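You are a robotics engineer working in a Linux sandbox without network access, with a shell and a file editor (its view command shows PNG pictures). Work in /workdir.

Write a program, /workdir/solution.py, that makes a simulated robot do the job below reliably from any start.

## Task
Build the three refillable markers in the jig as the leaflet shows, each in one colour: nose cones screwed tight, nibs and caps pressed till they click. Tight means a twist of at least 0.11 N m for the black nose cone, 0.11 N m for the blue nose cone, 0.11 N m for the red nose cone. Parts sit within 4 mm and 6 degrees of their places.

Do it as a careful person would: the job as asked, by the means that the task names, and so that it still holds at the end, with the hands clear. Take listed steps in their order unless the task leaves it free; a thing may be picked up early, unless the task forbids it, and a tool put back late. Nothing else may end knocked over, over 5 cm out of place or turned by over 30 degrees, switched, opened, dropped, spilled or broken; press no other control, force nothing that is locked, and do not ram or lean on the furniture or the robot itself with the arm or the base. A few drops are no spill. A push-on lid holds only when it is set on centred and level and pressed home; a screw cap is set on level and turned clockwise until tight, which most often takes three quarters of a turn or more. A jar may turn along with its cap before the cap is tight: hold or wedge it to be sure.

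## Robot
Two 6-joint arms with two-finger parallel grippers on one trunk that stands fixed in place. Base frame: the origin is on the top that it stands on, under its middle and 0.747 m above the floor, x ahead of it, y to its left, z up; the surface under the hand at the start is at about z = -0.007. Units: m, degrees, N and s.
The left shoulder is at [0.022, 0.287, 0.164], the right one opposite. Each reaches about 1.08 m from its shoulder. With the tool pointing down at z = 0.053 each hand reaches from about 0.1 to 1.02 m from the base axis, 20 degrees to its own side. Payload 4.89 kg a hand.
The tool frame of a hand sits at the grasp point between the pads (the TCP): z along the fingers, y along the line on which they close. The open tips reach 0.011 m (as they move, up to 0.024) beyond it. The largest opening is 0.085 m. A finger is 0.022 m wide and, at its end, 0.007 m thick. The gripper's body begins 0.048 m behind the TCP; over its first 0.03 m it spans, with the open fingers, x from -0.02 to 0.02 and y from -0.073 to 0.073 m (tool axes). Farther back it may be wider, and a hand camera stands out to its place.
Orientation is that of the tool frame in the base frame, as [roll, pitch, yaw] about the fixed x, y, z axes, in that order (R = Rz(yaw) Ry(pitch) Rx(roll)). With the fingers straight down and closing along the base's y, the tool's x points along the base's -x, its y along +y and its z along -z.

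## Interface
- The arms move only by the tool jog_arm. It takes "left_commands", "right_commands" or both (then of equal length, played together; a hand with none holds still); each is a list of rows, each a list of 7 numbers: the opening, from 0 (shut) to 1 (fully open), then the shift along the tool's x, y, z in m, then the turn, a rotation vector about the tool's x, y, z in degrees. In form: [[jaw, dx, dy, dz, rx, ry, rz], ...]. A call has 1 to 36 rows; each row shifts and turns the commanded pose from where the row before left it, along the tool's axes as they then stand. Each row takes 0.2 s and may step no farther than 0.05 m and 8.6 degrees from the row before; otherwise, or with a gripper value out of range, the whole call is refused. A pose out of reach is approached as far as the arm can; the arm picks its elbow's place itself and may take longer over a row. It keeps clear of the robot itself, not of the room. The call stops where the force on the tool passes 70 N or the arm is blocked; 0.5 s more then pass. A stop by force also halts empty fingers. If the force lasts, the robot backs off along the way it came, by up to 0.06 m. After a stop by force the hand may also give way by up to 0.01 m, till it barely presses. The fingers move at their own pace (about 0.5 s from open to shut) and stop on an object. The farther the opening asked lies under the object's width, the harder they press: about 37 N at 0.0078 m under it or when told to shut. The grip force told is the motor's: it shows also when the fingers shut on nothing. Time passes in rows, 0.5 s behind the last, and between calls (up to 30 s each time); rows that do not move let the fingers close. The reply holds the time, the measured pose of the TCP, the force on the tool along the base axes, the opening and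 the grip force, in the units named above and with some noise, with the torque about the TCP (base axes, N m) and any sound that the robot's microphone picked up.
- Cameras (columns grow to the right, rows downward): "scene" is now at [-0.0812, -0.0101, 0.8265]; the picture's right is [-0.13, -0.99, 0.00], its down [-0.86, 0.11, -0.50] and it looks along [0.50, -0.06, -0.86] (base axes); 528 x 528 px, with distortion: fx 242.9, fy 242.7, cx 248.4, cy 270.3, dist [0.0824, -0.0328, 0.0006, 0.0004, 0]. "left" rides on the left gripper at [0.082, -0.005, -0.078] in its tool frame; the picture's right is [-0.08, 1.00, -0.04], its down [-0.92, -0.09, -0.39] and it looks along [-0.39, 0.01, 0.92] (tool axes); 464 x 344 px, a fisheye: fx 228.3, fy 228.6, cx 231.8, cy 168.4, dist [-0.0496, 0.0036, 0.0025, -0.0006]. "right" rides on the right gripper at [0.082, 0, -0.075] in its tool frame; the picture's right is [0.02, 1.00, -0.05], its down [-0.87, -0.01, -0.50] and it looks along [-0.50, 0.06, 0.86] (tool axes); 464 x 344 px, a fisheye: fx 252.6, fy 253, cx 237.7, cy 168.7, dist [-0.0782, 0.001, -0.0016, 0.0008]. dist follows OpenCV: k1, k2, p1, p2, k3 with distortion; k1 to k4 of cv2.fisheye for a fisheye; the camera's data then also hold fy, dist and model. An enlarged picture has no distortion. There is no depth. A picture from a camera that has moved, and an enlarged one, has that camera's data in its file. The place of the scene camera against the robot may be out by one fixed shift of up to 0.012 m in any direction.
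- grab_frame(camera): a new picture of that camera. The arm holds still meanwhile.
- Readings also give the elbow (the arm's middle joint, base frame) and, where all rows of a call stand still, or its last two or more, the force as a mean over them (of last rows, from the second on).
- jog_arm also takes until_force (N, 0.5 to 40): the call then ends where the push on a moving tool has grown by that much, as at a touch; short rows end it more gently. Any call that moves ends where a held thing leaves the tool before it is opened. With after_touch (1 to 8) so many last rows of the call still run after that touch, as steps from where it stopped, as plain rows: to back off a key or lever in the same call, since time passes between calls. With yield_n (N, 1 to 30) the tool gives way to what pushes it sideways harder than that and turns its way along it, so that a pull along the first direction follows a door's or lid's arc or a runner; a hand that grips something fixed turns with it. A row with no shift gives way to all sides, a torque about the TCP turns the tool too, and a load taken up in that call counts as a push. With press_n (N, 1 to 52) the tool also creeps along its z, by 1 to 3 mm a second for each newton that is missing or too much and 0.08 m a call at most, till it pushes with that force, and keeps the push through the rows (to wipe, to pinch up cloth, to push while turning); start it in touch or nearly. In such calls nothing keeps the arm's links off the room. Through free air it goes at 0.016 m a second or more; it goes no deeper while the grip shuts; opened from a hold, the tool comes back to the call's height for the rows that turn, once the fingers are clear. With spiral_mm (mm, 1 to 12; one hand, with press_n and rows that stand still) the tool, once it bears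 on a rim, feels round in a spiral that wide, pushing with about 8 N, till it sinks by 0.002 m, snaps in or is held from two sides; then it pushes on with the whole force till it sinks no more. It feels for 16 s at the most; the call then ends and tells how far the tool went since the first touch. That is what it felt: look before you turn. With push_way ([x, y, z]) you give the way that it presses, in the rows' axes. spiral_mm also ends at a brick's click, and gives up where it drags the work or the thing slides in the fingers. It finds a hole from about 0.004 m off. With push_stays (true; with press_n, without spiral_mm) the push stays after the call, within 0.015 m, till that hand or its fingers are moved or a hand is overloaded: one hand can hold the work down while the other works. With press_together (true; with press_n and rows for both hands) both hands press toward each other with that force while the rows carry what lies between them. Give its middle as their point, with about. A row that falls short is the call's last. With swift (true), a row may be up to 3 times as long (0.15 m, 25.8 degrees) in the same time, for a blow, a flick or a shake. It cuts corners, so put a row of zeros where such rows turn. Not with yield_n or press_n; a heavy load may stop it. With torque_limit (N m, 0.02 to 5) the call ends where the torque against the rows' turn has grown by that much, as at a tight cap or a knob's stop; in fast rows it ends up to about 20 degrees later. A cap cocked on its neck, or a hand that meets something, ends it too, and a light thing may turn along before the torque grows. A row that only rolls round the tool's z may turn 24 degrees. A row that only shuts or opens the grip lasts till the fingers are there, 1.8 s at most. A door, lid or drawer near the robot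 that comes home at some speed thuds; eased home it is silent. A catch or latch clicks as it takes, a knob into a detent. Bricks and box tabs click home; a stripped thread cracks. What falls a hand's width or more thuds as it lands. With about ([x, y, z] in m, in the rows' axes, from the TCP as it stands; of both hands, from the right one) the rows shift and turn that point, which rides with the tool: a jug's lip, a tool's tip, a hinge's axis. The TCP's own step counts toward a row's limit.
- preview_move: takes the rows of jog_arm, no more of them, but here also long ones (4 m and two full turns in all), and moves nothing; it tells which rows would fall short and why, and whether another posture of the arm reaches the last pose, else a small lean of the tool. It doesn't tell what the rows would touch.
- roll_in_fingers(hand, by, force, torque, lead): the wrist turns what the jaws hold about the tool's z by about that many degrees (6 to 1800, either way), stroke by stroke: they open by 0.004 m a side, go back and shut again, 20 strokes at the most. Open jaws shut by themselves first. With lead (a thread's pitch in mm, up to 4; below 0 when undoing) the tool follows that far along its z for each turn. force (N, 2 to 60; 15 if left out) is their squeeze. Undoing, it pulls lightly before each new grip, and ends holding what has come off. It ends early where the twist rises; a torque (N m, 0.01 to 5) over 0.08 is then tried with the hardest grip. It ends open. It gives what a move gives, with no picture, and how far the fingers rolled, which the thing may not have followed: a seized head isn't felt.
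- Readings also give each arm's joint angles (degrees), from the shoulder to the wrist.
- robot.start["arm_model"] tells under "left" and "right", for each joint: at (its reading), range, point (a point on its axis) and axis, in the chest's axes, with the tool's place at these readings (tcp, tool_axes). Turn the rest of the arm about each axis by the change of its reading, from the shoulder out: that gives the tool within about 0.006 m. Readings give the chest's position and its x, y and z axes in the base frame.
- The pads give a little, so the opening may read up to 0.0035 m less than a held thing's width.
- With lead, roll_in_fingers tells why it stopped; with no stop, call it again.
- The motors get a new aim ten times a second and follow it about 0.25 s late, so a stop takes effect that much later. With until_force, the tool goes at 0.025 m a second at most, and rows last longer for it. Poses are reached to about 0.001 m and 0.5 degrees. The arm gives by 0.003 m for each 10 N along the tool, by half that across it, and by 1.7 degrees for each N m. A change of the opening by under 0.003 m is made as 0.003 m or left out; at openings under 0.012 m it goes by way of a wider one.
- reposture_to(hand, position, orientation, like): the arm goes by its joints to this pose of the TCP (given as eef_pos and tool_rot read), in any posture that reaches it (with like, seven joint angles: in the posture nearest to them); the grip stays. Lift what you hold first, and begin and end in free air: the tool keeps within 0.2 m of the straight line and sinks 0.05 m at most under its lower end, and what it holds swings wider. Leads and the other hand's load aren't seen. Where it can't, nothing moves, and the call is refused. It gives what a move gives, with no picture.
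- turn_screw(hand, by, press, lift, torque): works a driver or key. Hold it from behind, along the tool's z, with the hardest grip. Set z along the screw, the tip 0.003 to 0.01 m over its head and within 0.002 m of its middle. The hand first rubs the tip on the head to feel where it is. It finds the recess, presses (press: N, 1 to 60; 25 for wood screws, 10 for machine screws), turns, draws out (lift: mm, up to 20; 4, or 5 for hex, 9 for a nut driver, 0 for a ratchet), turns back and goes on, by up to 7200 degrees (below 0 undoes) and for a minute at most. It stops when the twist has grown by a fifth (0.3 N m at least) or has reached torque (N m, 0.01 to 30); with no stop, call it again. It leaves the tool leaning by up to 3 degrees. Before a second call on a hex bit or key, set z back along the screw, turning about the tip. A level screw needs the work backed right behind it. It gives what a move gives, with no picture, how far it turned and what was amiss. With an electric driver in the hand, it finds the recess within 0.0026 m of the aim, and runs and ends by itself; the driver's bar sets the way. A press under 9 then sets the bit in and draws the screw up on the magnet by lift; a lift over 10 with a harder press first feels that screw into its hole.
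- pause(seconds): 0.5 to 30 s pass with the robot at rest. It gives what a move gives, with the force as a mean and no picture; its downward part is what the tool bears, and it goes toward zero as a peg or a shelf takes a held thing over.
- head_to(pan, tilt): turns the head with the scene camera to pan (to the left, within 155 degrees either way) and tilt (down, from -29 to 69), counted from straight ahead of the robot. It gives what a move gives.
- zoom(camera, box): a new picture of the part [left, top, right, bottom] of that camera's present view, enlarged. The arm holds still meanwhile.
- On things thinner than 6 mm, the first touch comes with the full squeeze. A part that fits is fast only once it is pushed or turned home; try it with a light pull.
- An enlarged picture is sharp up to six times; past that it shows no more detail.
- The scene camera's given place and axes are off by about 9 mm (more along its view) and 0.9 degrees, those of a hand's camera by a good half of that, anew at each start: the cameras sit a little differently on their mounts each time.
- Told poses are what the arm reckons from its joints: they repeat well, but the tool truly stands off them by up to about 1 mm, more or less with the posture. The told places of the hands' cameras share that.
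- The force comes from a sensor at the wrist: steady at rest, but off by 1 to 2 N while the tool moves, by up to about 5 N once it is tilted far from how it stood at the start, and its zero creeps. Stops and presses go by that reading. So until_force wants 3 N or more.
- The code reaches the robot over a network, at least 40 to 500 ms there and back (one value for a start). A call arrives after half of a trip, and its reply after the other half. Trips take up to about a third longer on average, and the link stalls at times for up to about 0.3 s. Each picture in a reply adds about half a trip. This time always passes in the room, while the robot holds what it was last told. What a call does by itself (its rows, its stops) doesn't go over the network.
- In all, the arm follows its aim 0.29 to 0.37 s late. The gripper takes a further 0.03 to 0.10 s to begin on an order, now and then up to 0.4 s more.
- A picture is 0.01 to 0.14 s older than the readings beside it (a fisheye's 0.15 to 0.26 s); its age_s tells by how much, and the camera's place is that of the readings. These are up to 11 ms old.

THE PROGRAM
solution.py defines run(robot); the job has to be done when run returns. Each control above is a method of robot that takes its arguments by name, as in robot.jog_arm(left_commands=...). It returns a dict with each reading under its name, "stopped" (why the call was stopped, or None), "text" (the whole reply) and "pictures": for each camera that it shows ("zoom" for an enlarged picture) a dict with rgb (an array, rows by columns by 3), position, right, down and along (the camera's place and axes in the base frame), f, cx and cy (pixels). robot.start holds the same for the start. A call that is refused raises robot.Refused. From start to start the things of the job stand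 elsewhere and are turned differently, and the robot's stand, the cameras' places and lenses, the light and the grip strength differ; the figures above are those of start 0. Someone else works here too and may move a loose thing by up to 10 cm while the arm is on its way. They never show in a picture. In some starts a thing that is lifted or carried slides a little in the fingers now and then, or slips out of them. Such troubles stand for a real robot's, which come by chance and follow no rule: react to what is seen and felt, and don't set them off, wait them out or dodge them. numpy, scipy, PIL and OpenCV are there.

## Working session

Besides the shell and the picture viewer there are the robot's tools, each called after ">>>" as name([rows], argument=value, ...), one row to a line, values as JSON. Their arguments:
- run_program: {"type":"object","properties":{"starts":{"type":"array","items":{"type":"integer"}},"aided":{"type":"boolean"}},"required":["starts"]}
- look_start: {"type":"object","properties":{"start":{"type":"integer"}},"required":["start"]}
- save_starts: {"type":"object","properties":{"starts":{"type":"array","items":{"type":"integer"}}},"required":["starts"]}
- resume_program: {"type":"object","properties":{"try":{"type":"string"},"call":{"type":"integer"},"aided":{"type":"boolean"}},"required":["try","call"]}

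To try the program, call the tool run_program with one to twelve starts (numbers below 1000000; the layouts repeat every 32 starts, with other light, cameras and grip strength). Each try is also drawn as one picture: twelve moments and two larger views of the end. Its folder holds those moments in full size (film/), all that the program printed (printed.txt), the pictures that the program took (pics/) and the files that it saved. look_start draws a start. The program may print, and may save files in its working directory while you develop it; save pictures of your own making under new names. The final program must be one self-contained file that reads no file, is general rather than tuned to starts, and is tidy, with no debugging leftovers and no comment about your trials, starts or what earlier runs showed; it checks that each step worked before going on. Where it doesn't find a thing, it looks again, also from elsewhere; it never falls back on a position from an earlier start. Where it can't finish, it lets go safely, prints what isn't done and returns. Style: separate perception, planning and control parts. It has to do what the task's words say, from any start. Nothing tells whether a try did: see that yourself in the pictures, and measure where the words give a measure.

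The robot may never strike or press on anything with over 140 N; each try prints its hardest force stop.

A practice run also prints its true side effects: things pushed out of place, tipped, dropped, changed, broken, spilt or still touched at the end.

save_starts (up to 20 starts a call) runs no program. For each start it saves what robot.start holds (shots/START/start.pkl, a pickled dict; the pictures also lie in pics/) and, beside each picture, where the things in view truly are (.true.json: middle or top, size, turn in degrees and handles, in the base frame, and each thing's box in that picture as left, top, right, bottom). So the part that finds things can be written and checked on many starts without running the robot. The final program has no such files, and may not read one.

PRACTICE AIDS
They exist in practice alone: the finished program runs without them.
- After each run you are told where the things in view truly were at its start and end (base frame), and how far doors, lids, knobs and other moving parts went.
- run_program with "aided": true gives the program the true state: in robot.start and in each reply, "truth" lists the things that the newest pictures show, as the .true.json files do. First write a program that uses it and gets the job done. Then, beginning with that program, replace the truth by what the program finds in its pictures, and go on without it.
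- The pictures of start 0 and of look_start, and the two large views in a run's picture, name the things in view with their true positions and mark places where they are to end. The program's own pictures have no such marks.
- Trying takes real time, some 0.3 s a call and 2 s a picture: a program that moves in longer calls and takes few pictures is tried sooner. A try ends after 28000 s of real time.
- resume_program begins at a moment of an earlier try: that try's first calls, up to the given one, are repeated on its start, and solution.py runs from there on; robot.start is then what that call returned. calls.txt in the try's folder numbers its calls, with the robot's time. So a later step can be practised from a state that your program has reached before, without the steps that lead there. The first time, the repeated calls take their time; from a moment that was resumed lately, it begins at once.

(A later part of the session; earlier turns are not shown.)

```bash
cd /workdir && wc -l src/*.py dev/*.py && cat src/a_geometry.py
```

```text
  476 src/a_geometry.py
   59 src/b1_pictures.py
  180 src/b2_fit.py
  130 src/b3_search.py
  122 src/c_planning.py
   98 src/d_control.py
   26 dev/an8.py
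   14 dev/an8b.py
   69 dev/base.py
   40 dev/cal0.py
   21 dev/e1.py
   10 dev/e10.py
   11 dev/e11.py
   22 dev/e12.py
   29 dev/e13.py
   17 dev/e14.py
   19 dev/e15.py
   41 dev/e2.py
   32 dev/e3.py
   25 dev/e4.py
   14 dev/e5.py
   11 dev/e6.py
   23 dev/e7.py
   21 dev/e8.py
   20 dev/e9.py
   62 dev/lib.py
   20 dev/ortho.py
   90 dev/x0.py
   82 dev/x1.py
 1784 total
"""Builds three refillable markers in their jig, in the order of the leaflet:
barrels, ink cartridges, nose cones (screwed tight), nibs and caps (pressed till they click).

Parts of this file: geometry and models, perception, planning, control, and the job itself.
Lengths are in metres and angles in degrees, in the robot's base frame unless said otherwise.
"""
import itertools
from dataclasses import dataclass, field, replace
from functools import lru_cache

import cv2
import numpy as np
from scipy import ndimage
from scipy.optimize import least_squares, linear_sum_assignment
from scipy.spatial.transform import Rotation

HANDS = ("left", "right")
OTHER = {"left": "right", "right": "left"}
COLOURS = ("black", "blue", "red")
X, Y, UP = np.eye(3)
DOWN = np.diag([-1.0, 1.0, -1.0])  # the tool's axes with the fingers straight down


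class Trouble(Exception):
    """A step did not work out; it may be tried again."""


# ======================================================================================
# Geometry and models
# ======================================================================================

def norm(v):
    return np.linalg.norm(v, axis=-1)


def unit(v):
    v = np.asarray(v, float)
    return v / np.maximum(norm(v), 1e-12)[..., None]


def turn(axis, degrees):
    """Rotation matrix (or a stack of them) about an axis."""
    x, y, z = unit(axis)
    k = np.array([[0, -z, y], [z, 0, -x], [-y, x, 0]])
    a = np.radians(degrees)[..., None, None]
    return np.eye(3) + np.sin(a) * k + (1 - np.cos(a)) * (k @ k)


def turn_by(vector):
    return Rotation.from_rotvec(vector).as_matrix()


def angle_between(a, b):
    return np.degrees(np.arccos(np.clip(np.sum(unit(a) * unit(b), -1), -1, 1)))


def turn_onto(a, b):
    """The smallest rotation that takes direction a to direction b."""
    axis = np.cross(a, b)
    return turn(axis if norm(axis) > 1e-9 else axes_about(a)[:, 0], angle_between(a, b))


def axes_about(z):
    """Axes with the given z, whose x is level."""
    x = np.cross(UP, z)
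    x = unit(x) if norm(x) > 1e-6 else X
    return np.column_stack([x, np.cross(z, x), z])


def direction(heading, elevation=0.0):
    h, e = np.radians(heading), np.radians(elevation)
    return np.array([np.cos(h) * np.cos(e), np.sin(h) * np.cos(e), np.sin(e)])


def heading_of(v):
    return np.degrees(np.arctan2(v[1], v[0]))


def wrap(degrees):
    return (degrees + 180.0) % 360.0 - 180.0


def pose(position, axes):
    t = np.eye(4)
    t[:3, :3], t[:3, 3] = axes, position
    return t


def shifted(t, shift):
    return pose(t[:3, 3] + shift, t[:3, :3])


def apply(t, points):
    return np.asarray(points) @ t[:3, :3].T + t[:3, 3]


def nudge(twist, about):
    """The motion that shifts by twist[:3] and turns by the rotation vector twist[3:] about a point."""
    axes = turn_by(twist[3:])
    return pose(about + twist[:3] - axes @ about, axes)


def tool_axes(heading, tilt=0.0):
    """Fingers down, then tilted so that they point toward the heading; the camera trails."""
    return turn(UP, heading) @ turn(Y, -tilt) @ DOWN


@dataclass(eq=False)
class Solid:
    """A box, or a cylinder about its z; its surface is grown by `skin`."""
    name: str
    centre: np.ndarray
    axes: np.ndarray
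    half: np.ndarray
    round: bool = False
    skin: float = 0.0

    def distance(self, points):
        p = np.abs((points - self.centre) @ self.axes)
        if self.round:
            d = [np.hypot(p[..., 0], p[..., 1]) - self.half[0], p[..., 2] - self.half[2]]
        else:
            d = [p[..., i] - self.half[i] for i in range(3)]
        outside = np.sqrt(sum(np.maximum(c, 0) ** 2 for c in d))
        return outside + np.minimum(np.maximum.reduce(d), 0) - self.skin

    def blocks(self, eye, points):
        """Whether the solid stands between the eye and each point (n, 3)."""
        start, way = (eye - self.centre) @ self.axes, (points - eye) @ self.axes + 1e-12
        half = self.half + self.skin
        enter, leave = (-np.sign(way) * half - start) / way, (np.sign(way) * half - start) / way
        if self.round:
            square = np.sum(way[:, :2] ** 2, 1)
            nearest = -(way[:, :2] @ start[:2]) / square
            inside = np.sqrt(np.maximum(nearest ** 2 - (start[:2] @ start[:2] - half[0] ** 2) / square, 0))
            enter[:, :2], leave[:, :2] = (nearest - inside)[:, None], (nearest + inside)[:, None]
        return np.maximum(enter.max(1), 0) < np.minimum(leave.min(1), 1)


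def box(name, frame, low, high):
    low, high = np.asarray(low, float), np.asarray(high, float)
    return Solid(name, apply(frame, (low + high) / 2), frame[:3, :3], np.abs(high - low) / 2)


def cylinder(name, a, b, radius, skin=0.0):
    a, b = np.asarray(a, float), np.asarray(b, float)
    half = np.array([radius, radius, norm(b - a) / 2])
    return Solid(name, (a + b) / 2, axes_about(unit(b - a)), half, True, skin)


def capsule(name, a, b, radius):
    return cylinder(name, a, b, 0.0, radius)


def gap_to(solids, points, radii=0.0, enough=0.05):
    """Least distance, up to `enough`, of each set of balls (..., n, 3) from the solids."""
    flat = points.reshape(-1, points.shape[-2], 3)
    middle = (flat.min(1) + flat.max(1)) / 2
    reach = (norm(flat - middle[:, None]) + radii).max(1)
    gap = np.full(len(flat), float(enough))
    for solid in solids:
        near = solid.distance(middle) - reach < gap
        if near.any():
            gap[near] = np.minimum(gap[near], (solid.distance(flat[near]) - radii).min(1))
    return gap.reshape(points.shape[:-2])


# Outlines of the parts at scale 1, as (height, radius) in millimetres from the foot up.
PROFILES = {
    "barrel": [(0, 12.1), (0.7, 12.7), (44, 12.7), (44.1, 13.1), (89, 13.1), (90, 11.3), (100, 11.3)],
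    "cartridge": [(0, 7.4), (0.7, 8), (107.3, 8), (108, 7.4)],
    "cone": [(0, 14.1), (0.9, 14.9), (23, 14.9), (23.8, 14.4), (26.9, 14.3), (27, 10.4), (39.6, 10.4), (40, 10)],
    "nib": [(0, 4.1), (1, 5), (25.5, 5), (28.5, 4.6), (31.5, 3.6), (34, 1.3)],
    "cap": [(0, 13.7), (0.4, 14), (39.6, 14), (41, 12.6)],
    "dot": [(0, 6.7), (0.01, 6.7)],  # the colour dot in front of each hole of the jig
}
CONVEX_PIECES = {"barrel": (slice(0, 3), slice(3, 5), slice(5, 7)), "cone": (slice(0, 5), slice(5, 8))}


@dataclass(frozen=True, eq=False)
class Part:
    """A turned part of a marker: `foot` is the middle of its lower end, `axis` points to its upper."""
    kind: str
    colour: str
    scale: float
    foot: np.ndarray
    axis: np.ndarray

    @property
    def name(self):
        return f"{self.colour} {self.kind}"

    @property
    def profile(self):
        return np.array(PROFILES[self.kind]) * self.scale / 1000

    @property
    def length(self):
        return self.profile[-1, 0]

    @property
    def radius(self):
        return self.profile[:, 1].max()

    @property
    def centre(self):
        return self.at(self.length / 2)

    @property
    def top(self):
        return self.at(self.length)

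    @property
    def lean(self):
        return angle_between(self.axis, UP)

    def at(self, height):
        return self.foot + np.multiply.outer(height, self.axis)

    def placed(self, centre, axis):
        return replace(self, foot=centre - axis * self.length / 2, axis=axis)

    def moved(self, t):
        return replace(self, foot=apply(t, self.foot), axis=t[:3, :3] @ self.axis)

    def solids(self):
        if self.kind != "cone":
            return [cylinder(self.name, self.foot, self.top, self.radius)]
        shoulder, neck = self.profile[5]
        return [cylinder(self.name, self.foot, self.at(shoulder), self.radius),
                cylinder(self.name, self.foot, self.top, neck)]

    def surface(self):
        """Points spread over the part's side."""
        ring = turn(self.axis, np.arange(0, 360, 30)) @ axes_about(self.axis)[:, 0] * self.radius
        heights = np.linspace(0, self.length, int(self.length / 0.012) + 2)
        return (self.at(heights)[:, None] + ring).reshape(-1, 3)


@dataclass(frozen=True, eq=False)
class Jig:
    """`frame` is at the middle of the jig's underside, with y along its holes; `colours` go with rising y."""
    frame: np.ndarray
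    scale: float
    colours: tuple

    HEIGHT, PITCH, DOT_X, HOLE_X, FLOOR = 0.042, 0.08, -0.024, 0.005, 0.008

    @classmethod
    def under(cls, dots, colours):
        """The jig that has these three dots, which are on the side toward the robot."""
        if np.cross(dots[2] - dots[0], UP) @ dots[1] < 0:
            dots, colours = dots[::-1], colours[::-1]
        scale, axes = norm(dots[2] - dots[0]) / (2 * cls.PITCH), turn(UP, heading_of(dots[2] - dots[0]) - 90)
        return cls(pose(np.mean(dots, 0) - axes @ [cls.DOT_X, 0, cls.HEIGHT] * scale, axes), scale, tuple(colours))

    def point(self, colour, x, z):
        return apply(self.frame, self.scale * np.array([x, self.PITCH * (self.colours.index(colour) - 1), z]))

    def floor(self, colour):
        return self.point(colour, self.HOLE_X, self.FLOOR)

    @property
    def dots(self):
        return [Part("dot", c, self.scale, self.point(c, self.DOT_X, self.HEIGHT), UP) for c in self.colours]

    def moved(self, t):
        return replace(self, frame=t @ self.frame)

    def solids(self):
        return [box("jig", self.frame, *self.scale * np.array([(-0.035, -0.115, 0), (0.035, 0.115, self.HEIGHT)]))]


@dataclass(frozen=True, eq=False)
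class Board:
    """The parts board with its racks; `frame` is on its top, under the jig's middle. Sizes are in millimetres."""
    frame: np.ndarray
    scale: float

    LOW, HIGH = (-180, -380, -9), (140, 380, 0)
    SLOTS = (190, 255, 320)
    CRADLE_X, CRADLE_Z, RACK_X, RACK_FLOOR = -106, 20, 49, 4

    def point(self, x, y, z):
        return apply(self.frame, np.array([x, y, z]) * self.scale / 1000)

    def box(self, name, low, high):
        return box(name, self.frame, *np.array([low, high]) * self.scale / 1000)

    @property
    def table(self):
        return self.point(*self.LOW)[2]

    def beyond_edge(self, points):
        return self.box("", (*self.LOW[:2], -1e4), (*self.HIGH[:2], 1e4)).distance(points)

    def level(self, point):
        """The height of what a thing at this place lies on."""
        return self.table if self.beyond_edge(point) > 0 else self.frame[2, 3]

    def racks(self):
        cradles = [self.box("cradle", (x - 3.5, y - 17.5, 0), (x + 3.5, y + 17.5, 19))
                   for x in (self.CRADLE_X - 30, self.CRADLE_X + 30) for y in self.SLOTS]
        return cradles + [self.box("rack", (32, 168, 0), (66, 342, 34)), self.box("rack", (-35, -336, 0), (-8, -174, 16))]

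    def bounds(self):
        """The ground, and the walls behind and to the right of the work."""
        return [self.box("table", (-2000, -2000, -200), (2000, 2000, self.LOW[2])), self.box("board", self.LOW, self.HIGH),
                box("wall", self.frame, (0.375, -2, 0), (1, 2, 2)), box("wall", self.frame, (-2, -1.5, 0), (1, -0.725, 2))]


LEAFLET_FACE = pose((-0.0965, 0, 0.004), turn(Y, 30))  # from the middle of its foot; the face is an A3 sheet


def leaflet_solids(frame):
    return [box("leaflet", frame @ LEAFLET_FACE, (-0.002, -0.213, -0.004), (0.006, 0.213, 0.305)),
            box("leaflet", frame, (-0.097, -0.213, 0), (0.1, 0.213, 0.004)),
            box("leaflet", frame, (0.02, -0.06, 0), (0.1, 0.06, 0.2))]


FULL_OPENING = 0.085
PAD_HALF_WIDTH = 0.011
PAD_LENGTH = 0.0375


def tip_reach(opening):
    """How far the finger tips stand beyond the TCP; the fingers swing on parallel links."""
    return np.sqrt(0.0575 ** 2 - (opening / 2 - 0.0055) ** 2) - 0.0332


def between(a, b, step):
    a, b = np.asarray(a, float), np.asarray(b, float)
    return np.linspace(a, b, int(np.ceil(norm((b - a)[:3]) / step)) + 1)


def finger_joints(opening):
    """(y, z) of a finger's inner knuckle, outer knuckle and outer elbow in the tool frame."""
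    h, tip = opening / 2, tip_reach(opening)
    return (h + 0.0075, tip - 0.046), (h + 0.026, tip - 0.053), (0.059 + 0.24 * h, -0.068 - 0.6 * h)


@lru_cache(maxsize=None)
def hand_balls(opening_mm):
    """The fingers, and the rest of the hand, as balls (x, y, z, radius) in the tool frame."""
    opening = opening_mm / 1000
    h, tip, w = opening / 2, tip_reach(opening), PAD_HALF_WIDTH
    inner, outer, elbow = finger_joints(opening)
    finger = [between((0, y, tip, 0), (w, y, tip, 0), 0.004) for y in (h, h + 0.0075)]
    finger += [between((w, y, tip - 0.004, 0), (w, y, tip - PAD_LENGTH, 0), 0.005) for y in (h, h + 0.0075)]
    finger += [between((x * 0.008, h + 0.0135, tip - 0.006, 0), (x * 0.0135, h + 0.031, tip - 0.049, 0), 0.006)
               for x in (0, 1)]
    finger += [between((0.005, *joint, 0.0068), (x, *joint, 0.0068), 0.009)
               for joint, x in ((inner, 0.0135), (outer, 0.009))]
    links = [between((0.007, *outer, 0.009), (0.007, *elbow, 0.009), 0.01)[1:],
             between((0.012, *inner, 0.009), (0.012, 0.013, -0.08, 0.009), 0.012)[1:]]
    body = [(0, 0.012, -0.07, 0.023), (0, -0.012, -0.07, 0.023), (0, 0.023, -0.09, 0.024), (0, -0.023, -0.09, 0.024),
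            (0, 0, -0.125, 0.043), (0, 0, -0.15, 0.042), (0, 0, -0.18, 0.042),
            (-0.04, 0, -0.1, 0.024), (-0.04, 0, -0.118, 0.024), (0.055, 0, -0.122, 0.014), (0.085, 0, -0.104, 0.03)]
    mirrors = [np.array([sx, sy, 1, 1]) for sx in (1, -1) for sy in (1, -1)]
    finger, links = (np.unique(np.vstack([np.vstack(p) * m for m in mirrors]) + 0.0, axis=0) for p in (finger, links))
    return finger, np.vstack([links, body])


def hand_solids(tool, opening):
    """The hand as boxes and cylinders: what it hides from a camera, and what the other arm avoids."""
    h, tip, w = opening / 2, tip_reach(opening), PAD_HALF_WIDTH
    inner, outer, elbow = finger_joints(opening)
    solids = [box("hand", tool, (-0.02, -0.03, -0.105), (0.02, 0.03, -0.05)),
              box("hand", tool, (-0.02, -0.044, -0.105), (0.02, 0.044, -0.07)),
              box("hand", tool, (-0.054, -0.018, -0.13), (0, 0.018, -0.086)),
              cylinder("hand", *apply(tool, [(0, 0, -0.102), (0, 0, -0.2)]), 0.039),
              capsule("camera", *apply(tool, [(0.06, 0, -0.118), (0.086, 0, -0.104)]), 0.026)]
    for s in (1, -1):
        solids += [box("finger", tool, (-w, s * h, tip - 0.04), (w, s * (h + 0.0075), tip)),
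                   box("finger", tool, (-0.009, s * h, tip - 0.045), (0.009, s * (h + 0.0135), tip - 0.006))]
        for a, b, wide in ((inner, outer, 0.0135), (outer, elbow, 0.0135), (inner, (0.013, -0.08), 0.0195),
                           (elbow, (0.03, -0.088), 0.008)):
            a, b = np.array([0, s * a[0], a[1]]), np.array([0, s * b[0], b[1]])
            along = unit(b - a)
            frame = tool @ pose(a, np.column_stack([X, np.cross(along, X), along]))
            solids.append(box("finger", frame, (-wide, -0.007, -0.007), (wide, 0.007, norm(b - a) + 0.007)))
    return solids


POST = [cylinder("post", (0, 0, -0.02), (0, 0, 0.09), 0.056),
        box("post", np.eye(4), (-0.13, -0.028, 0.075), (0.075, 0.028, 0.12)),
        capsule("post", (-0.005, 0, 0.1), (-0.14, 0, 0.8), 0.03),
        capsule("post", (-0.15, 0, 0.85), (-0.11, 0, 0.85), 0.08)]


class ArmModel:
    """Kinematics of one arm. A posture is the TCP's place with the wrist's pitch, swing and roll."""
    SWING_RANGE = (-52.0, 72.0)  # from the hand lying beside the forearm to the wrist nearly straight

    def __init__(self, model, chest):
        point, axis = np.array(model["point"]), np.array(model["axis"])
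        side = axis[1]
        in_plane = lambda v: norm(v - (v @ side) * side)
        self.base = point[0] + chest
        self.upper, self.fore = in_plane(point[3] - point[1]), in_plane(point[4] - point[3])
        self.shoulder_offset, self.fore_offset, self.offset = (point[[1, 3, 5]] - point[0]) @ side
        self.link = abs((point[6] - point[5]) @ axis[5])
        self.hand = abs((np.array(model["tcp"]) - point[5]) @ axis[6])
        self.range = np.array(model["range"])[[0, 1, 3, 4, 6]] + [6, -6]

    def posture(self, tools):
        """Postures (n, 6) for tool poses (n, 4, 4)."""
        tools = np.reshape(tools, (-1, 4, 4))
        wrist = tools[:, :3, 3] - self.hand * tools[:, :3, 2] - self.base
        heading = np.arctan2(wrist[:, 1], wrist[:, 0]) - np.arcsin(np.clip(self.offset / norm(wrist[:, :2]), -1, 1))
        m = turn(UP, -np.degrees(heading)) @ tools[:, :3, :3] @ DOWN
        angles = [np.arctan2(m[:, 0, 2], m[:, 2, 2]), -np.arcsin(np.clip(m[:, 1, 2], -1, 1)),
                  np.arctan2(m[:, 1, 0], m[:, 1, 1])]
        return np.column_stack([tools[:, :3, 3], *np.degrees(angles)])

    def solve(self, postures):
        """For postures (n, 6): the tool poses, the links' ends, and the degrees left to the joints' limits."""
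        postures = np.reshape(postures, (-1, 6))
        place, (pitch, swing, roll) = postures[:, :3] - self.base, postures[:, 3:].T
        pitched = turn(Y, pitch)
        swung = pitched @ turn(X, swing)
        hand = pitched[:, :, 0] * self.link - swung[:, :, 2] * self.hand + Y * self.offset
        ahead = np.sqrt(np.maximum(norm(place[:, :2]) ** 2 - hand[:, 1] ** 2, 0))
        heading = np.degrees(np.arctan2(place[:, 1], place[:, 0]) - np.arctan2(hand[:, 1], ahead))
        r, z = ahead - hand[:, 0], place[:, 2] - hand[:, 2]
        bend = np.arccos(np.clip((r * r + z * z - self.upper ** 2 - self.fore ** 2) / (2 * self.upper * self.fore), -1, 1))
        lean = np.arctan2(r, z) - np.arctan2(self.fore * np.sin(bend), self.upper + self.fore * np.cos(bend))
        joints = np.column_stack([heading, np.degrees(lean), np.degrees(bend), np.degrees(lean + bend) - pitch, roll])
        slack = np.minimum(joints - self.range[:, 0], self.range[:, 1] - joints).min(1)
        outward = swing * np.sign(self.offset)
        slack = np.minimum.reduce([slack, outward - self.SWING_RANGE[0], self.SWING_RANGE[1] - outward,
                                   np.degrees(bend) - 20])
        slack[np.minimum(ahead, r + self.link * pitched[:, 0, 0]) < 0.06] = -90
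        frame = turn(UP, heading)
        out, side = frame[:, :, 0], frame[:, :, 1]
        tools = np.tile(np.eye(4), (len(postures), 1, 1))
        tools[:, :3, :3], tools[:, :3, 3] = frame @ swung @ turn(UP, roll) @ DOWN, postures[:, :3]
        base = np.broadcast_to(self.base, out.shape)
        elbow = base + self.upper * (out * np.sin(lean)[:, None] + UP * np.cos(lean)[:, None])
        wrist = base + out * r[:, None] + UP * z[:, None]
        link, along = (frame @ pitched)[:, :, 0], tools[:, :3, 2]
        second = wrist + side * self.offset
        third = second + link * self.link
        inward = side * np.sign(self.offset)
        upper, fore = side * self.shoulder_offset, side * self.fore_offset
        ends = [(base - UP * 0.16, base + UP * 0.02), (base, base + upper + inward * 0.02),
                (base + upper, elbow + upper), (elbow + upper + inward * 0.02, elbow + inward * 0.015),
                (elbow + fore, wrist + fore), (wrist - inward * 0.025, second), (second - link * 0.025, third),
                (third - along * 0.025, third + along * 0.06)]
        return tools, np.array(ends).transpose(2, 0, 1, 3), slack

    RADII = (0.068, 0.068, 0.054, 0.065, 0.044, 0.046, 0.046, 0.046)

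    def foot_solids(self):
        foot = pose((*self.base[:2], 0), np.eye(3))
        return [box("arm's foot", foot, (-0.101, -0.101, -0.03), (0.101, 0.101, 0.002)),
                cylinder("arm's foot", foot[:3, 3], foot[:3, 3] + UP * 0.02, 0.078),
                cylinder("arm's foot", foot[:3, 3], foot[:3, 3] + UP * 0.07, 0.063)]

    def link_solids(self, ends):
        return [capsule("arm", a, b, radius) for (a, b), radius in zip(ends, self.RADII)]

    def link_balls(self, ends, links):
        """Balls that fill the given links: their middles (n, m, 3) and radii (m)."""
        counts = (4, 4, 12, 4, 12, 5, 4, 3)
        middles = [np.linspace(ends[:, i, 0], ends[:, i, 1], counts[i], axis=1) for i in links]
        return np.concatenate(middles, 1), np.concatenate([[self.RADII[i]] * counts[i] for i in links])

    def self_gap(self, ends, points, radii, links):
        """Least distance of balls (n, m, 3) from the given links of the same postures."""
        gaps = []
        for i in links:
            a, d = ends[:, i, :1], ends[:, i, 1:] - ends[:, i, :1]
            share = np.clip(np.sum((points - a) * d, -1) / np.sum(d * d, -1), 0, 1)
            gaps.append((norm(points - a - share[..., None] * d) - radii).min(1) - self.RADII[i])
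        return np.min(gaps, 0)
```

```bash
cd /workdir && cat src/b1_pictures.py src/b2_fit.py src/b3_search.py
```

```text
# ======================================================================================
# Perception
# ======================================================================================

def frame_of(data):
    axes = np.column_stack([data["right"], data["down"], data["along"]])
    return pose(data["position"], Rotation.from_matrix(axes).as_matrix())


@dataclass(eq=False)
class Picture:
    """An enlarged picture. `carrier` is the pose of the hand that carries the camera."""
    rgb: np.ndarray
    frame: np.ndarray
    f: float
    middle: np.ndarray
    carrier: np.ndarray
    blockers: list

    @property
    def place(self):
        return self.frame[:3, 3]

    def corrected(self, fix):
        """The picture with its camera moved by `fix`, a pose in the carrier's frame."""
        return replace(self, frame=self.carrier @ fix @ np.linalg.inv(self.carrier) @ self.frame)

    def project(self, points):
        p = (np.asarray(points) - self.place) @ self.frame[:3, :3]
        return self.middle + self.f * p[..., :2] / np.maximum(p[..., 2:], 1e-3)

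    def ray(self, pixels):
        p = (np.asarray(pixels, float) - self.middle) / self.f
        return unit(np.concatenate([p, np.ones_like(p[..., :1])], -1) @ self.frame[:3, :3].T)

    def on_level(self, pixels, height):
        ray = self.ray(pixels)
        return self.place + ray * (height - self.place[2]) / np.minimum(ray[..., 2:], -1e-3)

    def pixel_size(self, point):
        return (point - self.place) @ self.frame[:3, 2] / self.f

    def sample(self, pixels):
        p = np.asarray(pixels, np.float32)
        p = p.reshape(-1, p.shape[-2], 2)
        colours = cv2.remap(self.rgb, p[..., 0], p[..., 1], cv2.INTER_LINEAR, borderMode=cv2.BORDER_REPLICATE)
        return colours.reshape(np.shape(pixels)[:-1] + (3,))

    def shows(self, points, solids=()):
        """Whether each point is in the picture, and hidden neither by the robot nor by the solids."""
        points = np.asarray(points)
        flat = points.reshape(-1, 3)
        pixels = self.project(flat)
        seen = ((pixels > 2) & (pixels < np.array(self.rgb.shape[1::-1]) - 3)).all(1)
        for solid in itertools.chain(self.blockers, solids):
            seen[seen] = ~solid.blocks(self.place, flat[seen])
        return seen.reshape(points.shape[:-1])


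def tint(rgb, colour):
    """How much colours (..., 3) look like the given one; it falls by about 1 across a part's outline."""
    r, g, b = np.moveaxis(rgb + 8, -1, 0)
    if colour == "black":
        return -np.log(np.maximum(np.maximum(r, g), b))
    if colour == "yellow":
        return 1.6 * (np.minimum(r, g) - b) / np.maximum(np.maximum(r, g), b)
    own, rest = (r, np.maximum(g, b)) if colour == "red" else (b, np.maximum(r, g))
    return 1.6 * (own - rest) / np.maximum(own, rest)


def disc(diameter):
    return cv2.getStructuringElement(cv2.MORPH_ELLIPSE, (int(diameter) | 1,) * 2)


@lru_cache(maxsize=12)
def colour_masks(picture, level):
    """For each colour of the markers, the pixels that have it; things are expected near the given height."""
    size = picture.pixel_size(picture.on_level(picture.middle, level))
    tints = {c: tint(picture.rgb, c) for c in ("blue", "red", "yellow")}
    green = picture.rgb[..., 1]
    small = cv2.resize(green, None, fx=size / 0.003, fy=size / 0.003, interpolation=cv2.INTER_AREA)
    ground = cv2.resize(ndimage.percentile_filter(small, 65, size=25), green.shape[::-1])
    masks = {"black": (green < 0.52 * ground) & (np.maximum.reduce(list(tints.values())) < 0.45),
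             "blue": tints["blue"] > 0.55, "red": tints["red"] > 0.55}
    return {c: cv2.morphologyEx(m.astype(np.uint8), cv2.MORPH_OPEN, disc(0.002 / size)) for c, m in masks.items()}


def blobs(mask, least):
    """(middle, area, outline) of each patch of at least so many pixels."""
    for contour in cv2.findContours(mask, cv2.RETR_EXTERNAL, cv2.CHAIN_APPROX_NONE)[0]:
        m = cv2.moments(contour)
        if m["m00"] >= max(least, 1):
            yield np.array([m["m10"], m["m01"]]) / m["m00"], m["m00"], contour[:, 0]


def hulls(part, picture):
    """The outline of each convex piece of a part, as points on the part and as pixels."""
    around = turn(part.axis, np.arange(0, 360, 10)) @ axes_about(part.axis)[:, 0]
    heights, radii = part.profile.T
    rings = part.at(heights)[:, None] + radii[:, None, None] * around
    for piece in CONVEX_PIECES.get(part.kind, [slice(None)]):
        points = rings[piece].reshape(-1, 3)
        pixels = picture.project(points)
        order = cv2.convexHull(pixels.astype(np.float32), returnPoints=False)[:, 0]
        yield points[order], pixels[order]


def outline(part, picture):
    """Points on a part's outline, their outward normals in the picture, and whether the part is coloured there."""
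    pieces, found = list(hulls(part, picture)), []
    sides = [np.roll(pixels, -1, 0) - pixels for _, pixels in pieces]
    normals = [unit(side[:, ::-1] * [1, -1]) for side in sides]
    for i, (points, pixels) in enumerate(pieces):
        way = np.r_[0, np.cumsum(norm(sides[i]))]
        at = (np.arange(56) + 0.5) / 56 * way[-1]
        k = np.clip(np.searchsorted(way, at) - 1, 0, len(points) - 1)
        share = (at - way[k]) / np.maximum(way[k + 1] - way[k], 1e-9)
        spread = points[k] + share[:, None] * (np.roll(points, -1, 0) - points)[k]
        outer = np.ones(len(k), bool)
        for j in set(range(len(pieces))) - {i}:
            outer &= np.sum((picture.project(spread)[:, None] - pieces[j][1]) * normals[j], -1).max(1) > 0.5
        found.append((spread[outer], normals[i][k][outer], np.full(outer.sum(), part.kind != "barrel" or i == 0)))
    return [np.concatenate(column) for column in zip(*found)]


def find_edges(part, picture, reach, solids):
    """Seeks the true edge near each visible outline point: the points, normals, offsets (pixels) and strengths."""
    points, normals, coloured = outline(part, picture)
    size = picture.pixel_size(part.centre)
    toward = unit(picture.place - part.centre) * 0.002
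    outward = normals @ picture.frame[:3, :2].T * 0.001
    seen = picture.shows(np.stack([points + toward + outward, points + toward - outward]), solids).all(0)
    points, normals, coloured = points[seen], normals[seen], coloured[seen]
    if not seen.any():
        return points, normals, np.zeros(0), np.zeros(0)
    reach = max(reach / size, 1.0)
    steps = np.arange(-np.ceil(2 * reach) - 3, np.ceil(2 * reach) + 3.1, 0.5)
    colours = picture.sample(picture.project(points)[:, None] + steps[:, None] * normals[:, None])
    inside = np.where(coloured[:, None], tint(colours, part.colour), np.log(colours.min(-1) + 8))
    fall = ndimage.gaussian_filter1d(inside[:, :-6] - inside[:, 6:], 1.0, axis=1)
    steps, rows = steps[3:-3], np.arange(len(points))
    peaks = (fall >= np.roll(fall, 1, 1)) & (fall >= np.roll(fall, -1, 1))
    merit = np.clip(fall, 0, 0.6) * peaks * np.exp(-0.5 * (steps / reach) ** 2)
    k = merit[:, 1:-1].argmax(1) + 1
    before, peak, after = fall[rows, k - 1], fall[rows, k], fall[rows, k + 1]
    offsets = steps[k] + 0.25 * np.clip((after - before) / np.maximum(2 * peak - before - after, 1e-6), -1, 1)
    return points, normals, offsets, np.clip((peak - 0.05) / 0.33, 0, 1) * peaks[rows, k]


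def freedom(shift, degrees, axes=np.eye(3)):
    """How far a thing may be from where it is expected: along and about each of the axes."""
    return np.block([[axes * shift, np.zeros((3, 3))], [np.zeros((3, 3)), axes * np.radians(degrees)]])


@dataclass
class Fit:
    """`motion` takes the parts to where the pictures show them; `match` is the share of outline found there."""
    motion: np.ndarray
    match: float
    count: int


def fit_outlines(parts, pictures, free, reach=0.003, solids=()):
    """Moves the parts, as one body, onto their edges in the pictures, trusting the last picture most."""
    about = np.mean([part.centre for part in parts], 0)
    z = np.zeros(6 + 3 * len(pictures))  # the motion, then each picture's own shift and the swelling of its edges
    for width in [*np.geomspace(reach, 0.0005, 7), 0.0005, 0.0004]:
        motion = nudge(free @ z[:6], about)
        rows, misses, strengths, sizes = [], [], [], []
        for i, picture in enumerate(pictures):
            own = slice(6 + 3 * i, 9 + 3 * i)
            for part in parts:
                part = part.moved(motion)
                points, normals, offsets, strength = find_edges(part, picture, width, solids)
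                size = picture.pixel_size(part.centre)
                slope = np.sum(normals * (picture.project(points) - picture.middle), 1) / picture.f
                across = np.column_stack([normals, -slope]) @ picture.frame[:3, :3].T
                across *= (size / picture.pixel_size(points))[:, None]
                row = np.zeros((len(points), len(z)))
                row[:, :6] = np.hstack([across, np.cross(points - apply(motion, about), across)]) @ free
                row[:, own] = np.column_stack([normals * (0.00005 if picture is pictures[-1] else 0.0002 + size),
                                               np.full(len(points), 0.00005 + 0.5 * size)])
                rows.append(row)
                misses.append(offsets * size - row[:, own] @ z[own])
                strengths.append(strength)
                sizes.append(np.full(len(points), size))
        rows, misses, strengths, sizes = (np.concatenate(v) for v in (rows, misses, strengths, sizes))
        if len(rows) < 12:
            return Fit(np.eye(4), 0.0, len(rows))
        step, noise = np.zeros(len(z)), 0.0001 + 0.6 * sizes
        for _ in range(3):
            weights = strengths / (noise ** 2 + width ** 2 / 4 + (misses - rows @ step) ** 2)
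            step = np.linalg.solve((rows.T * weights) @ rows + np.eye(len(z)), (rows.T * weights) @ misses - z)
        z += step
    match = np.mean(strengths * np.exp(-0.5 * ((misses - rows @ step) / (noise + 0.0001)) ** 2))
    return Fit(nudge(free @ z[:6], about), match, len(rows))


def find_dots(picture, level):
    """The jig's three colour dots, in a row, as seen at the given height; None if they don't show."""
    spots = []
    for colour, mask in colour_masks(picture, level).items():
        spots.append([])
        for middle, _, contour in blobs(mask, 12):
            dot = Part("dot", colour, 1.0, picture.on_level(middle, level), UP)
            radii = norm(picture.on_level(contour, level) - dot.foot)
            if 0.55 < radii.mean() / dot.radius < 1.25 and radii.std() < 0.2 * radii.mean():
                spots[-1].append(replace(dot, scale=radii.mean() / dot.radius))
    rows = [row for three in itertools.product(*spots) for row in itertools.permutations(three)
            if 0.78 < norm(row[2].foot - row[0].foot) / (2 * Jig.PITCH) < 1.2]
    bend = lambda row: norm(row[0].foot + row[2].foot - 2 * row[1].foot)
    if not rows or min(map(bend, rows)) > 0.008:
        return None
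    free = freedom((0.003, 0.003, 0), 0)
    return [dot.moved(fit_outlines([dot], [picture], free, 0.0015).motion) for dot in min(rows, key=bend)]


def calibrate(sightings, jig, doubt, camera_place):
    """From sightings of the dots, (uncorrected picture, {colour: pixel}), finds the camera's fix and the jig.

    `doubt` is how far the given jig may be off. The arm's own error in each posture is solved for as well.
    """
    def unpack(z):
        fix = nudge(z[:6] * np.repeat([0.007, 0.012], 3), camera_place)
        motion = nudge(np.r_[z[6:9], 0, 0, 3 * z[9]] * doubt, jig.frame[:3, 3])
        return fix, replace(jig.moved(motion), scale=jig.scale + 3 * doubt * z[10])

    def misses(z):
        fix, moved = unpack(z)
        found = [z]
        for (picture, pixels), slip in zip(sightings, 0.0003 * z[11:].reshape(-1, 3)):
            picture = picture.corrected(fix)
            found += [(picture.project(dot.foot + slip) - pixels[dot.colour]) / 0.2 for dot in moved.dots]
        return np.concatenate(found)

    z = least_squares(misses, np.zeros(11 + 3 * len(sightings)), method="lm").x
    return unpack(z)


def find_leaflet(picture, board):
    """The frame of the leaflet, which stands behind the board, from its printed grid; None if it doesn't show."""
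    green = np.log(picture.rgb[..., 1] + 8)
    lines = np.clip(cv2.morphologyEx(green, cv2.MORPH_BLACKHAT, disc(5)) / 0.05 - 0.3, 0, 1)
    lines = cv2.GaussianBlur(lines, (0, 0), 1.0) - cv2.GaussianBlur(lines, (0, 0), 4.0)
    pixels = np.moveaxis(np.mgrid[:len(green), :len(green.T)][::-1], 0, -1)[::4, ::4]
    clear = picture.shows(picture.place + picture.ray(pixels) * norm(board.frame[:3, 3] - picture.place))
    clear = cv2.resize(clear.astype(np.float32), green.shape[::-1])
    clues = replace(picture, rgb=np.dstack([lines * clear, clear, clear]))
    grid = [(0, y, z) for y in np.arange(-2, 3) * 0.101 for z in np.linspace(0.012, 0.266, 16)]
    grid += [(0, y, z) for y in np.linspace(-0.195, 0.195, 24) for z in (0.007, 0.139, 0.271)]
    grid = apply(LEAFLET_FACE, grid)
    best = (0.0, board.frame @ pose((0.255, 0.2, board.table - board.frame[2, 3]), np.eye(3)))
    for span, step, turns in (((0.06, 0.13), 0.002, np.arange(-7, 8.0)), ((0.003, 0.003), 0.0005, (-0.5, 0, 0.5))):
        shifts = np.mgrid[-span[0]:span[0]:step, -span[1]:span[1]:step, 0:1].reshape(3, -1).T @ board.frame[:3, :3].T
        for frame in [best[1] @ pose((0, 0, 0), turn(UP, degrees)) for degrees in turns]:
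            found, seen, _ = clues.sample(picture.project(apply(frame, grid) + shifts[:, None])).mean(1).T
            scores = found / np.maximum(seen, 0.6)
            best = max(best, (scores.max(), shifted(frame, shifts[scores.argmax()])), key=lambda b: b[0])
    return best


def find_cloths(pictures, board):
    """Yellow cloth on the table, as a few discs that cover it."""
    step = 0.004
    ground = apply(board.frame, np.moveaxis(np.mgrid[-0.35:0.38:step, -0.72:0.5:step, 0:1], 0, -1)[:, :, 0])
    votes = np.zeros(ground.shape[:2])
    for picture in pictures:
        votes += picture.shows(ground, board.racks()) * np.sign(tint(picture.sample(picture.project(ground)), "yellow") - 0.6)
    cloth = cv2.morphologyEx((votes > 0).astype(np.uint8), cv2.MORPH_CLOSE, disc(5))
    depth, solids = ndimage.distance_transform_edt(cloth) * step, []
    while depth.max() > 0.012 and len(solids) < 10:
        middle, radius = ground[np.unravel_index(depth.argmax(), depth.shape)], depth.max()
        solids.append(cylinder("cloth", middle - UP * 0.01, middle + UP * min(0.055, 0.008 + radius), radius))
        depth[norm(ground - middle) + depth < radius + 0.02] = 0
    return solids


def attitudes(kind, colour, board, place):
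    """The ways in which a loose part may rest near a place."""
    part = Part(kind, colour, board.scale, place, UP)
    level = board.level(place)
    rests = [(level + part.radius, direction(heading)) for heading in range(0, 180 if kind == "cartridge" else 360, 12)]
    if kind in ("cone", "cap"):
        rests += [(level + part.length / 2, UP), (level + part.length / 2, -UP)]
    return [part.placed(np.r_[place[:2], height], axis) for height, axis in rests]


def resting_freedom(part, board, shift=0.003):
    """A resting part may slide and turn; at the board's edge it may also sink and tip."""
    at_edge = abs(board.beyond_edge(part.centre)) < 0.022
    axes = axes_about(UP) if abs(part.axis[2]) > 0.9 else turn(UP, heading_of(part.axis))
    return freedom((shift, shift, 0.004 if at_edge else 0.0003), (0, 8 if at_edge else 0.3, 10), axes)


def flipped(part):
    return part.placed(part.centre, -part.axis)


def search(picture, kinds, colour, board, solids, within=None):
    """All places where the picture seems to show a loose part of these kinds: (score, part), best first."""
    level = board.frame[2, 3] + 0.008
    size = picture.pixel_size(picture.on_level(picture.middle, level))
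    mask = cv2.morphologyEx(colour_masks(picture, level)[colour], cv2.MORPH_CLOSE, disc(0.007 / size))
    fall = -np.stack(np.gradient(cv2.GaussianBlur(tint(picture.rgb, colour), (0, 0), 0.0007 / size))[::-1], -1)
    fall /= (norm(fall) + 80 * size)[..., None]
    clues = replace(picture, rgb=np.dstack([fall, mask]).astype(np.float32))
    every, found = max(1, int(0.0013 / size)), []
    for kind in kinds:
        window, share = {"nib": (0.006, 0.85), "cartridge": (0.01, 0.7)}.get(kind, (0.022, 0.5))
        labels, count = ndimage.label(ndimage.uniform_filter(mask.astype(float), int(window / size) | 1) > share)
        for label in range(1, count + 1):
            pixels = np.argwhere(labels[::every, ::every] == label)[:, ::-1] * every
            places = picture.on_level(pixels, level)
            pixels = pixels[picture.shows(places, solids) & (within is None or within.distance(places) < 0)]
            if not len(pixels):
                continue
            pixels, middle = pixels[::1 + len(pixels) // 900], np.median(pixels, 0)
            guesses = []
            for part in attitudes(kind, colour, board, picture.on_level(middle, level)):
                anchor = part.at(part.length / (4 if kind == "barrel" else 2))
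                part = replace(part, foot=part.foot + picture.on_level(middle, anchor[2]) - anchor)
                points, normals, coloured = outline(part, picture)
                rim = picture.project(points[coloured]) - middle
                scores = (np.sum(clues.sample(pixels[:, None] + rim)[..., :2] * normals[coloured], -1).mean(1)
                          + 0.5 * clues.sample(pixels[:, None] + 0.7 * rim)[..., 2].mean(1))
                start, end = picture.on_level([middle, pixels[scores.argmax()]], anchor[2])
                guesses.append((scores.max(), replace(part, foot=part.foot + end - start)))
            guesses = [part for score, part in sorted(guesses, key=lambda g: -g[0])[:3] if score > 0.65]
            for part in guesses + [flipped(part) for part in guesses[:1]]:
                fit = fit_outlines([part], [picture], resting_freedom(part, board), 0.0015, solids)
                part = part.moved(fit.motion)
                points, _, coloured = outline(part, picture)
                rim = picture.project(points[coloured])
                filled = clues.sample(np.linspace(rim.mean(0), rim, 7)[2:-1])[..., 2].mean()
                found.append((fit.match * min(1, 0.45 + 0.65 * fit.count / len(points), 0.3 + filled), part))
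    return sorted(found, key=lambda f: -f[0])


def overlap(a, b):
    cores = [part.at(np.linspace(0.2, 0.8, 7) * part.length) for part in (a, b)]
    return norm(cores[0][:, None] - cores[1]).min() < 0.7 * (a.radius + b.radius)


def best_set(found, least=0.45):
    """Of scored guesses, one part of each kind at most, such that none overlap and the sum is the highest."""
    choices = {}
    for score, part in sorted(found, key=lambda f: -f[0]):
        rivals = choices.setdefault(part.kind, [])
        if score > least and len(rivals) < 4 and not any(overlap(part, other) for _, other in rivals):
            rivals.append((score * (0.5 if part.kind == "nib" else 1), part))
    sets = ([c for c in chosen if c] for chosen in itertools.product(*(c + [None] for c in choices.values())))
    apart = (s for s in sets if not any(overlap(a[1], b[1]) for a, b in itertools.combinations(s, 2)))
    return [part for _, part in max(apart, key=lambda s: sum(score for score, _ in s))]


def crossing(eyes, points):
    """The point nearest to the rays from the eyes through the points."""
    across = [1.001 * np.eye(3) - np.outer(u, u) for u in unit(np.array(points) - eyes)]
    return np.linalg.solve(sum(across), sum(m @ p for m, p in zip(across, points)))


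def hollowness(part, picture, end):
    """How unlike the middle of an end's face is to its rim, and how squarely the picture shows that face."""
    middle, outward = (part.top, part.axis) if end == "top" else (part.foot, -part.axis)
    around = turn(part.axis, np.arange(0, 360, 10)) @ axes_about(part.axis)[:, 0] * part.radius
    light = np.log(picture.sample(picture.project(middle + np.multiply.outer([0.3, 0.5, 0.68, 0.86], around))).max(-1) + 4)
    return light, outward @ unit(picture.place - middle)
```

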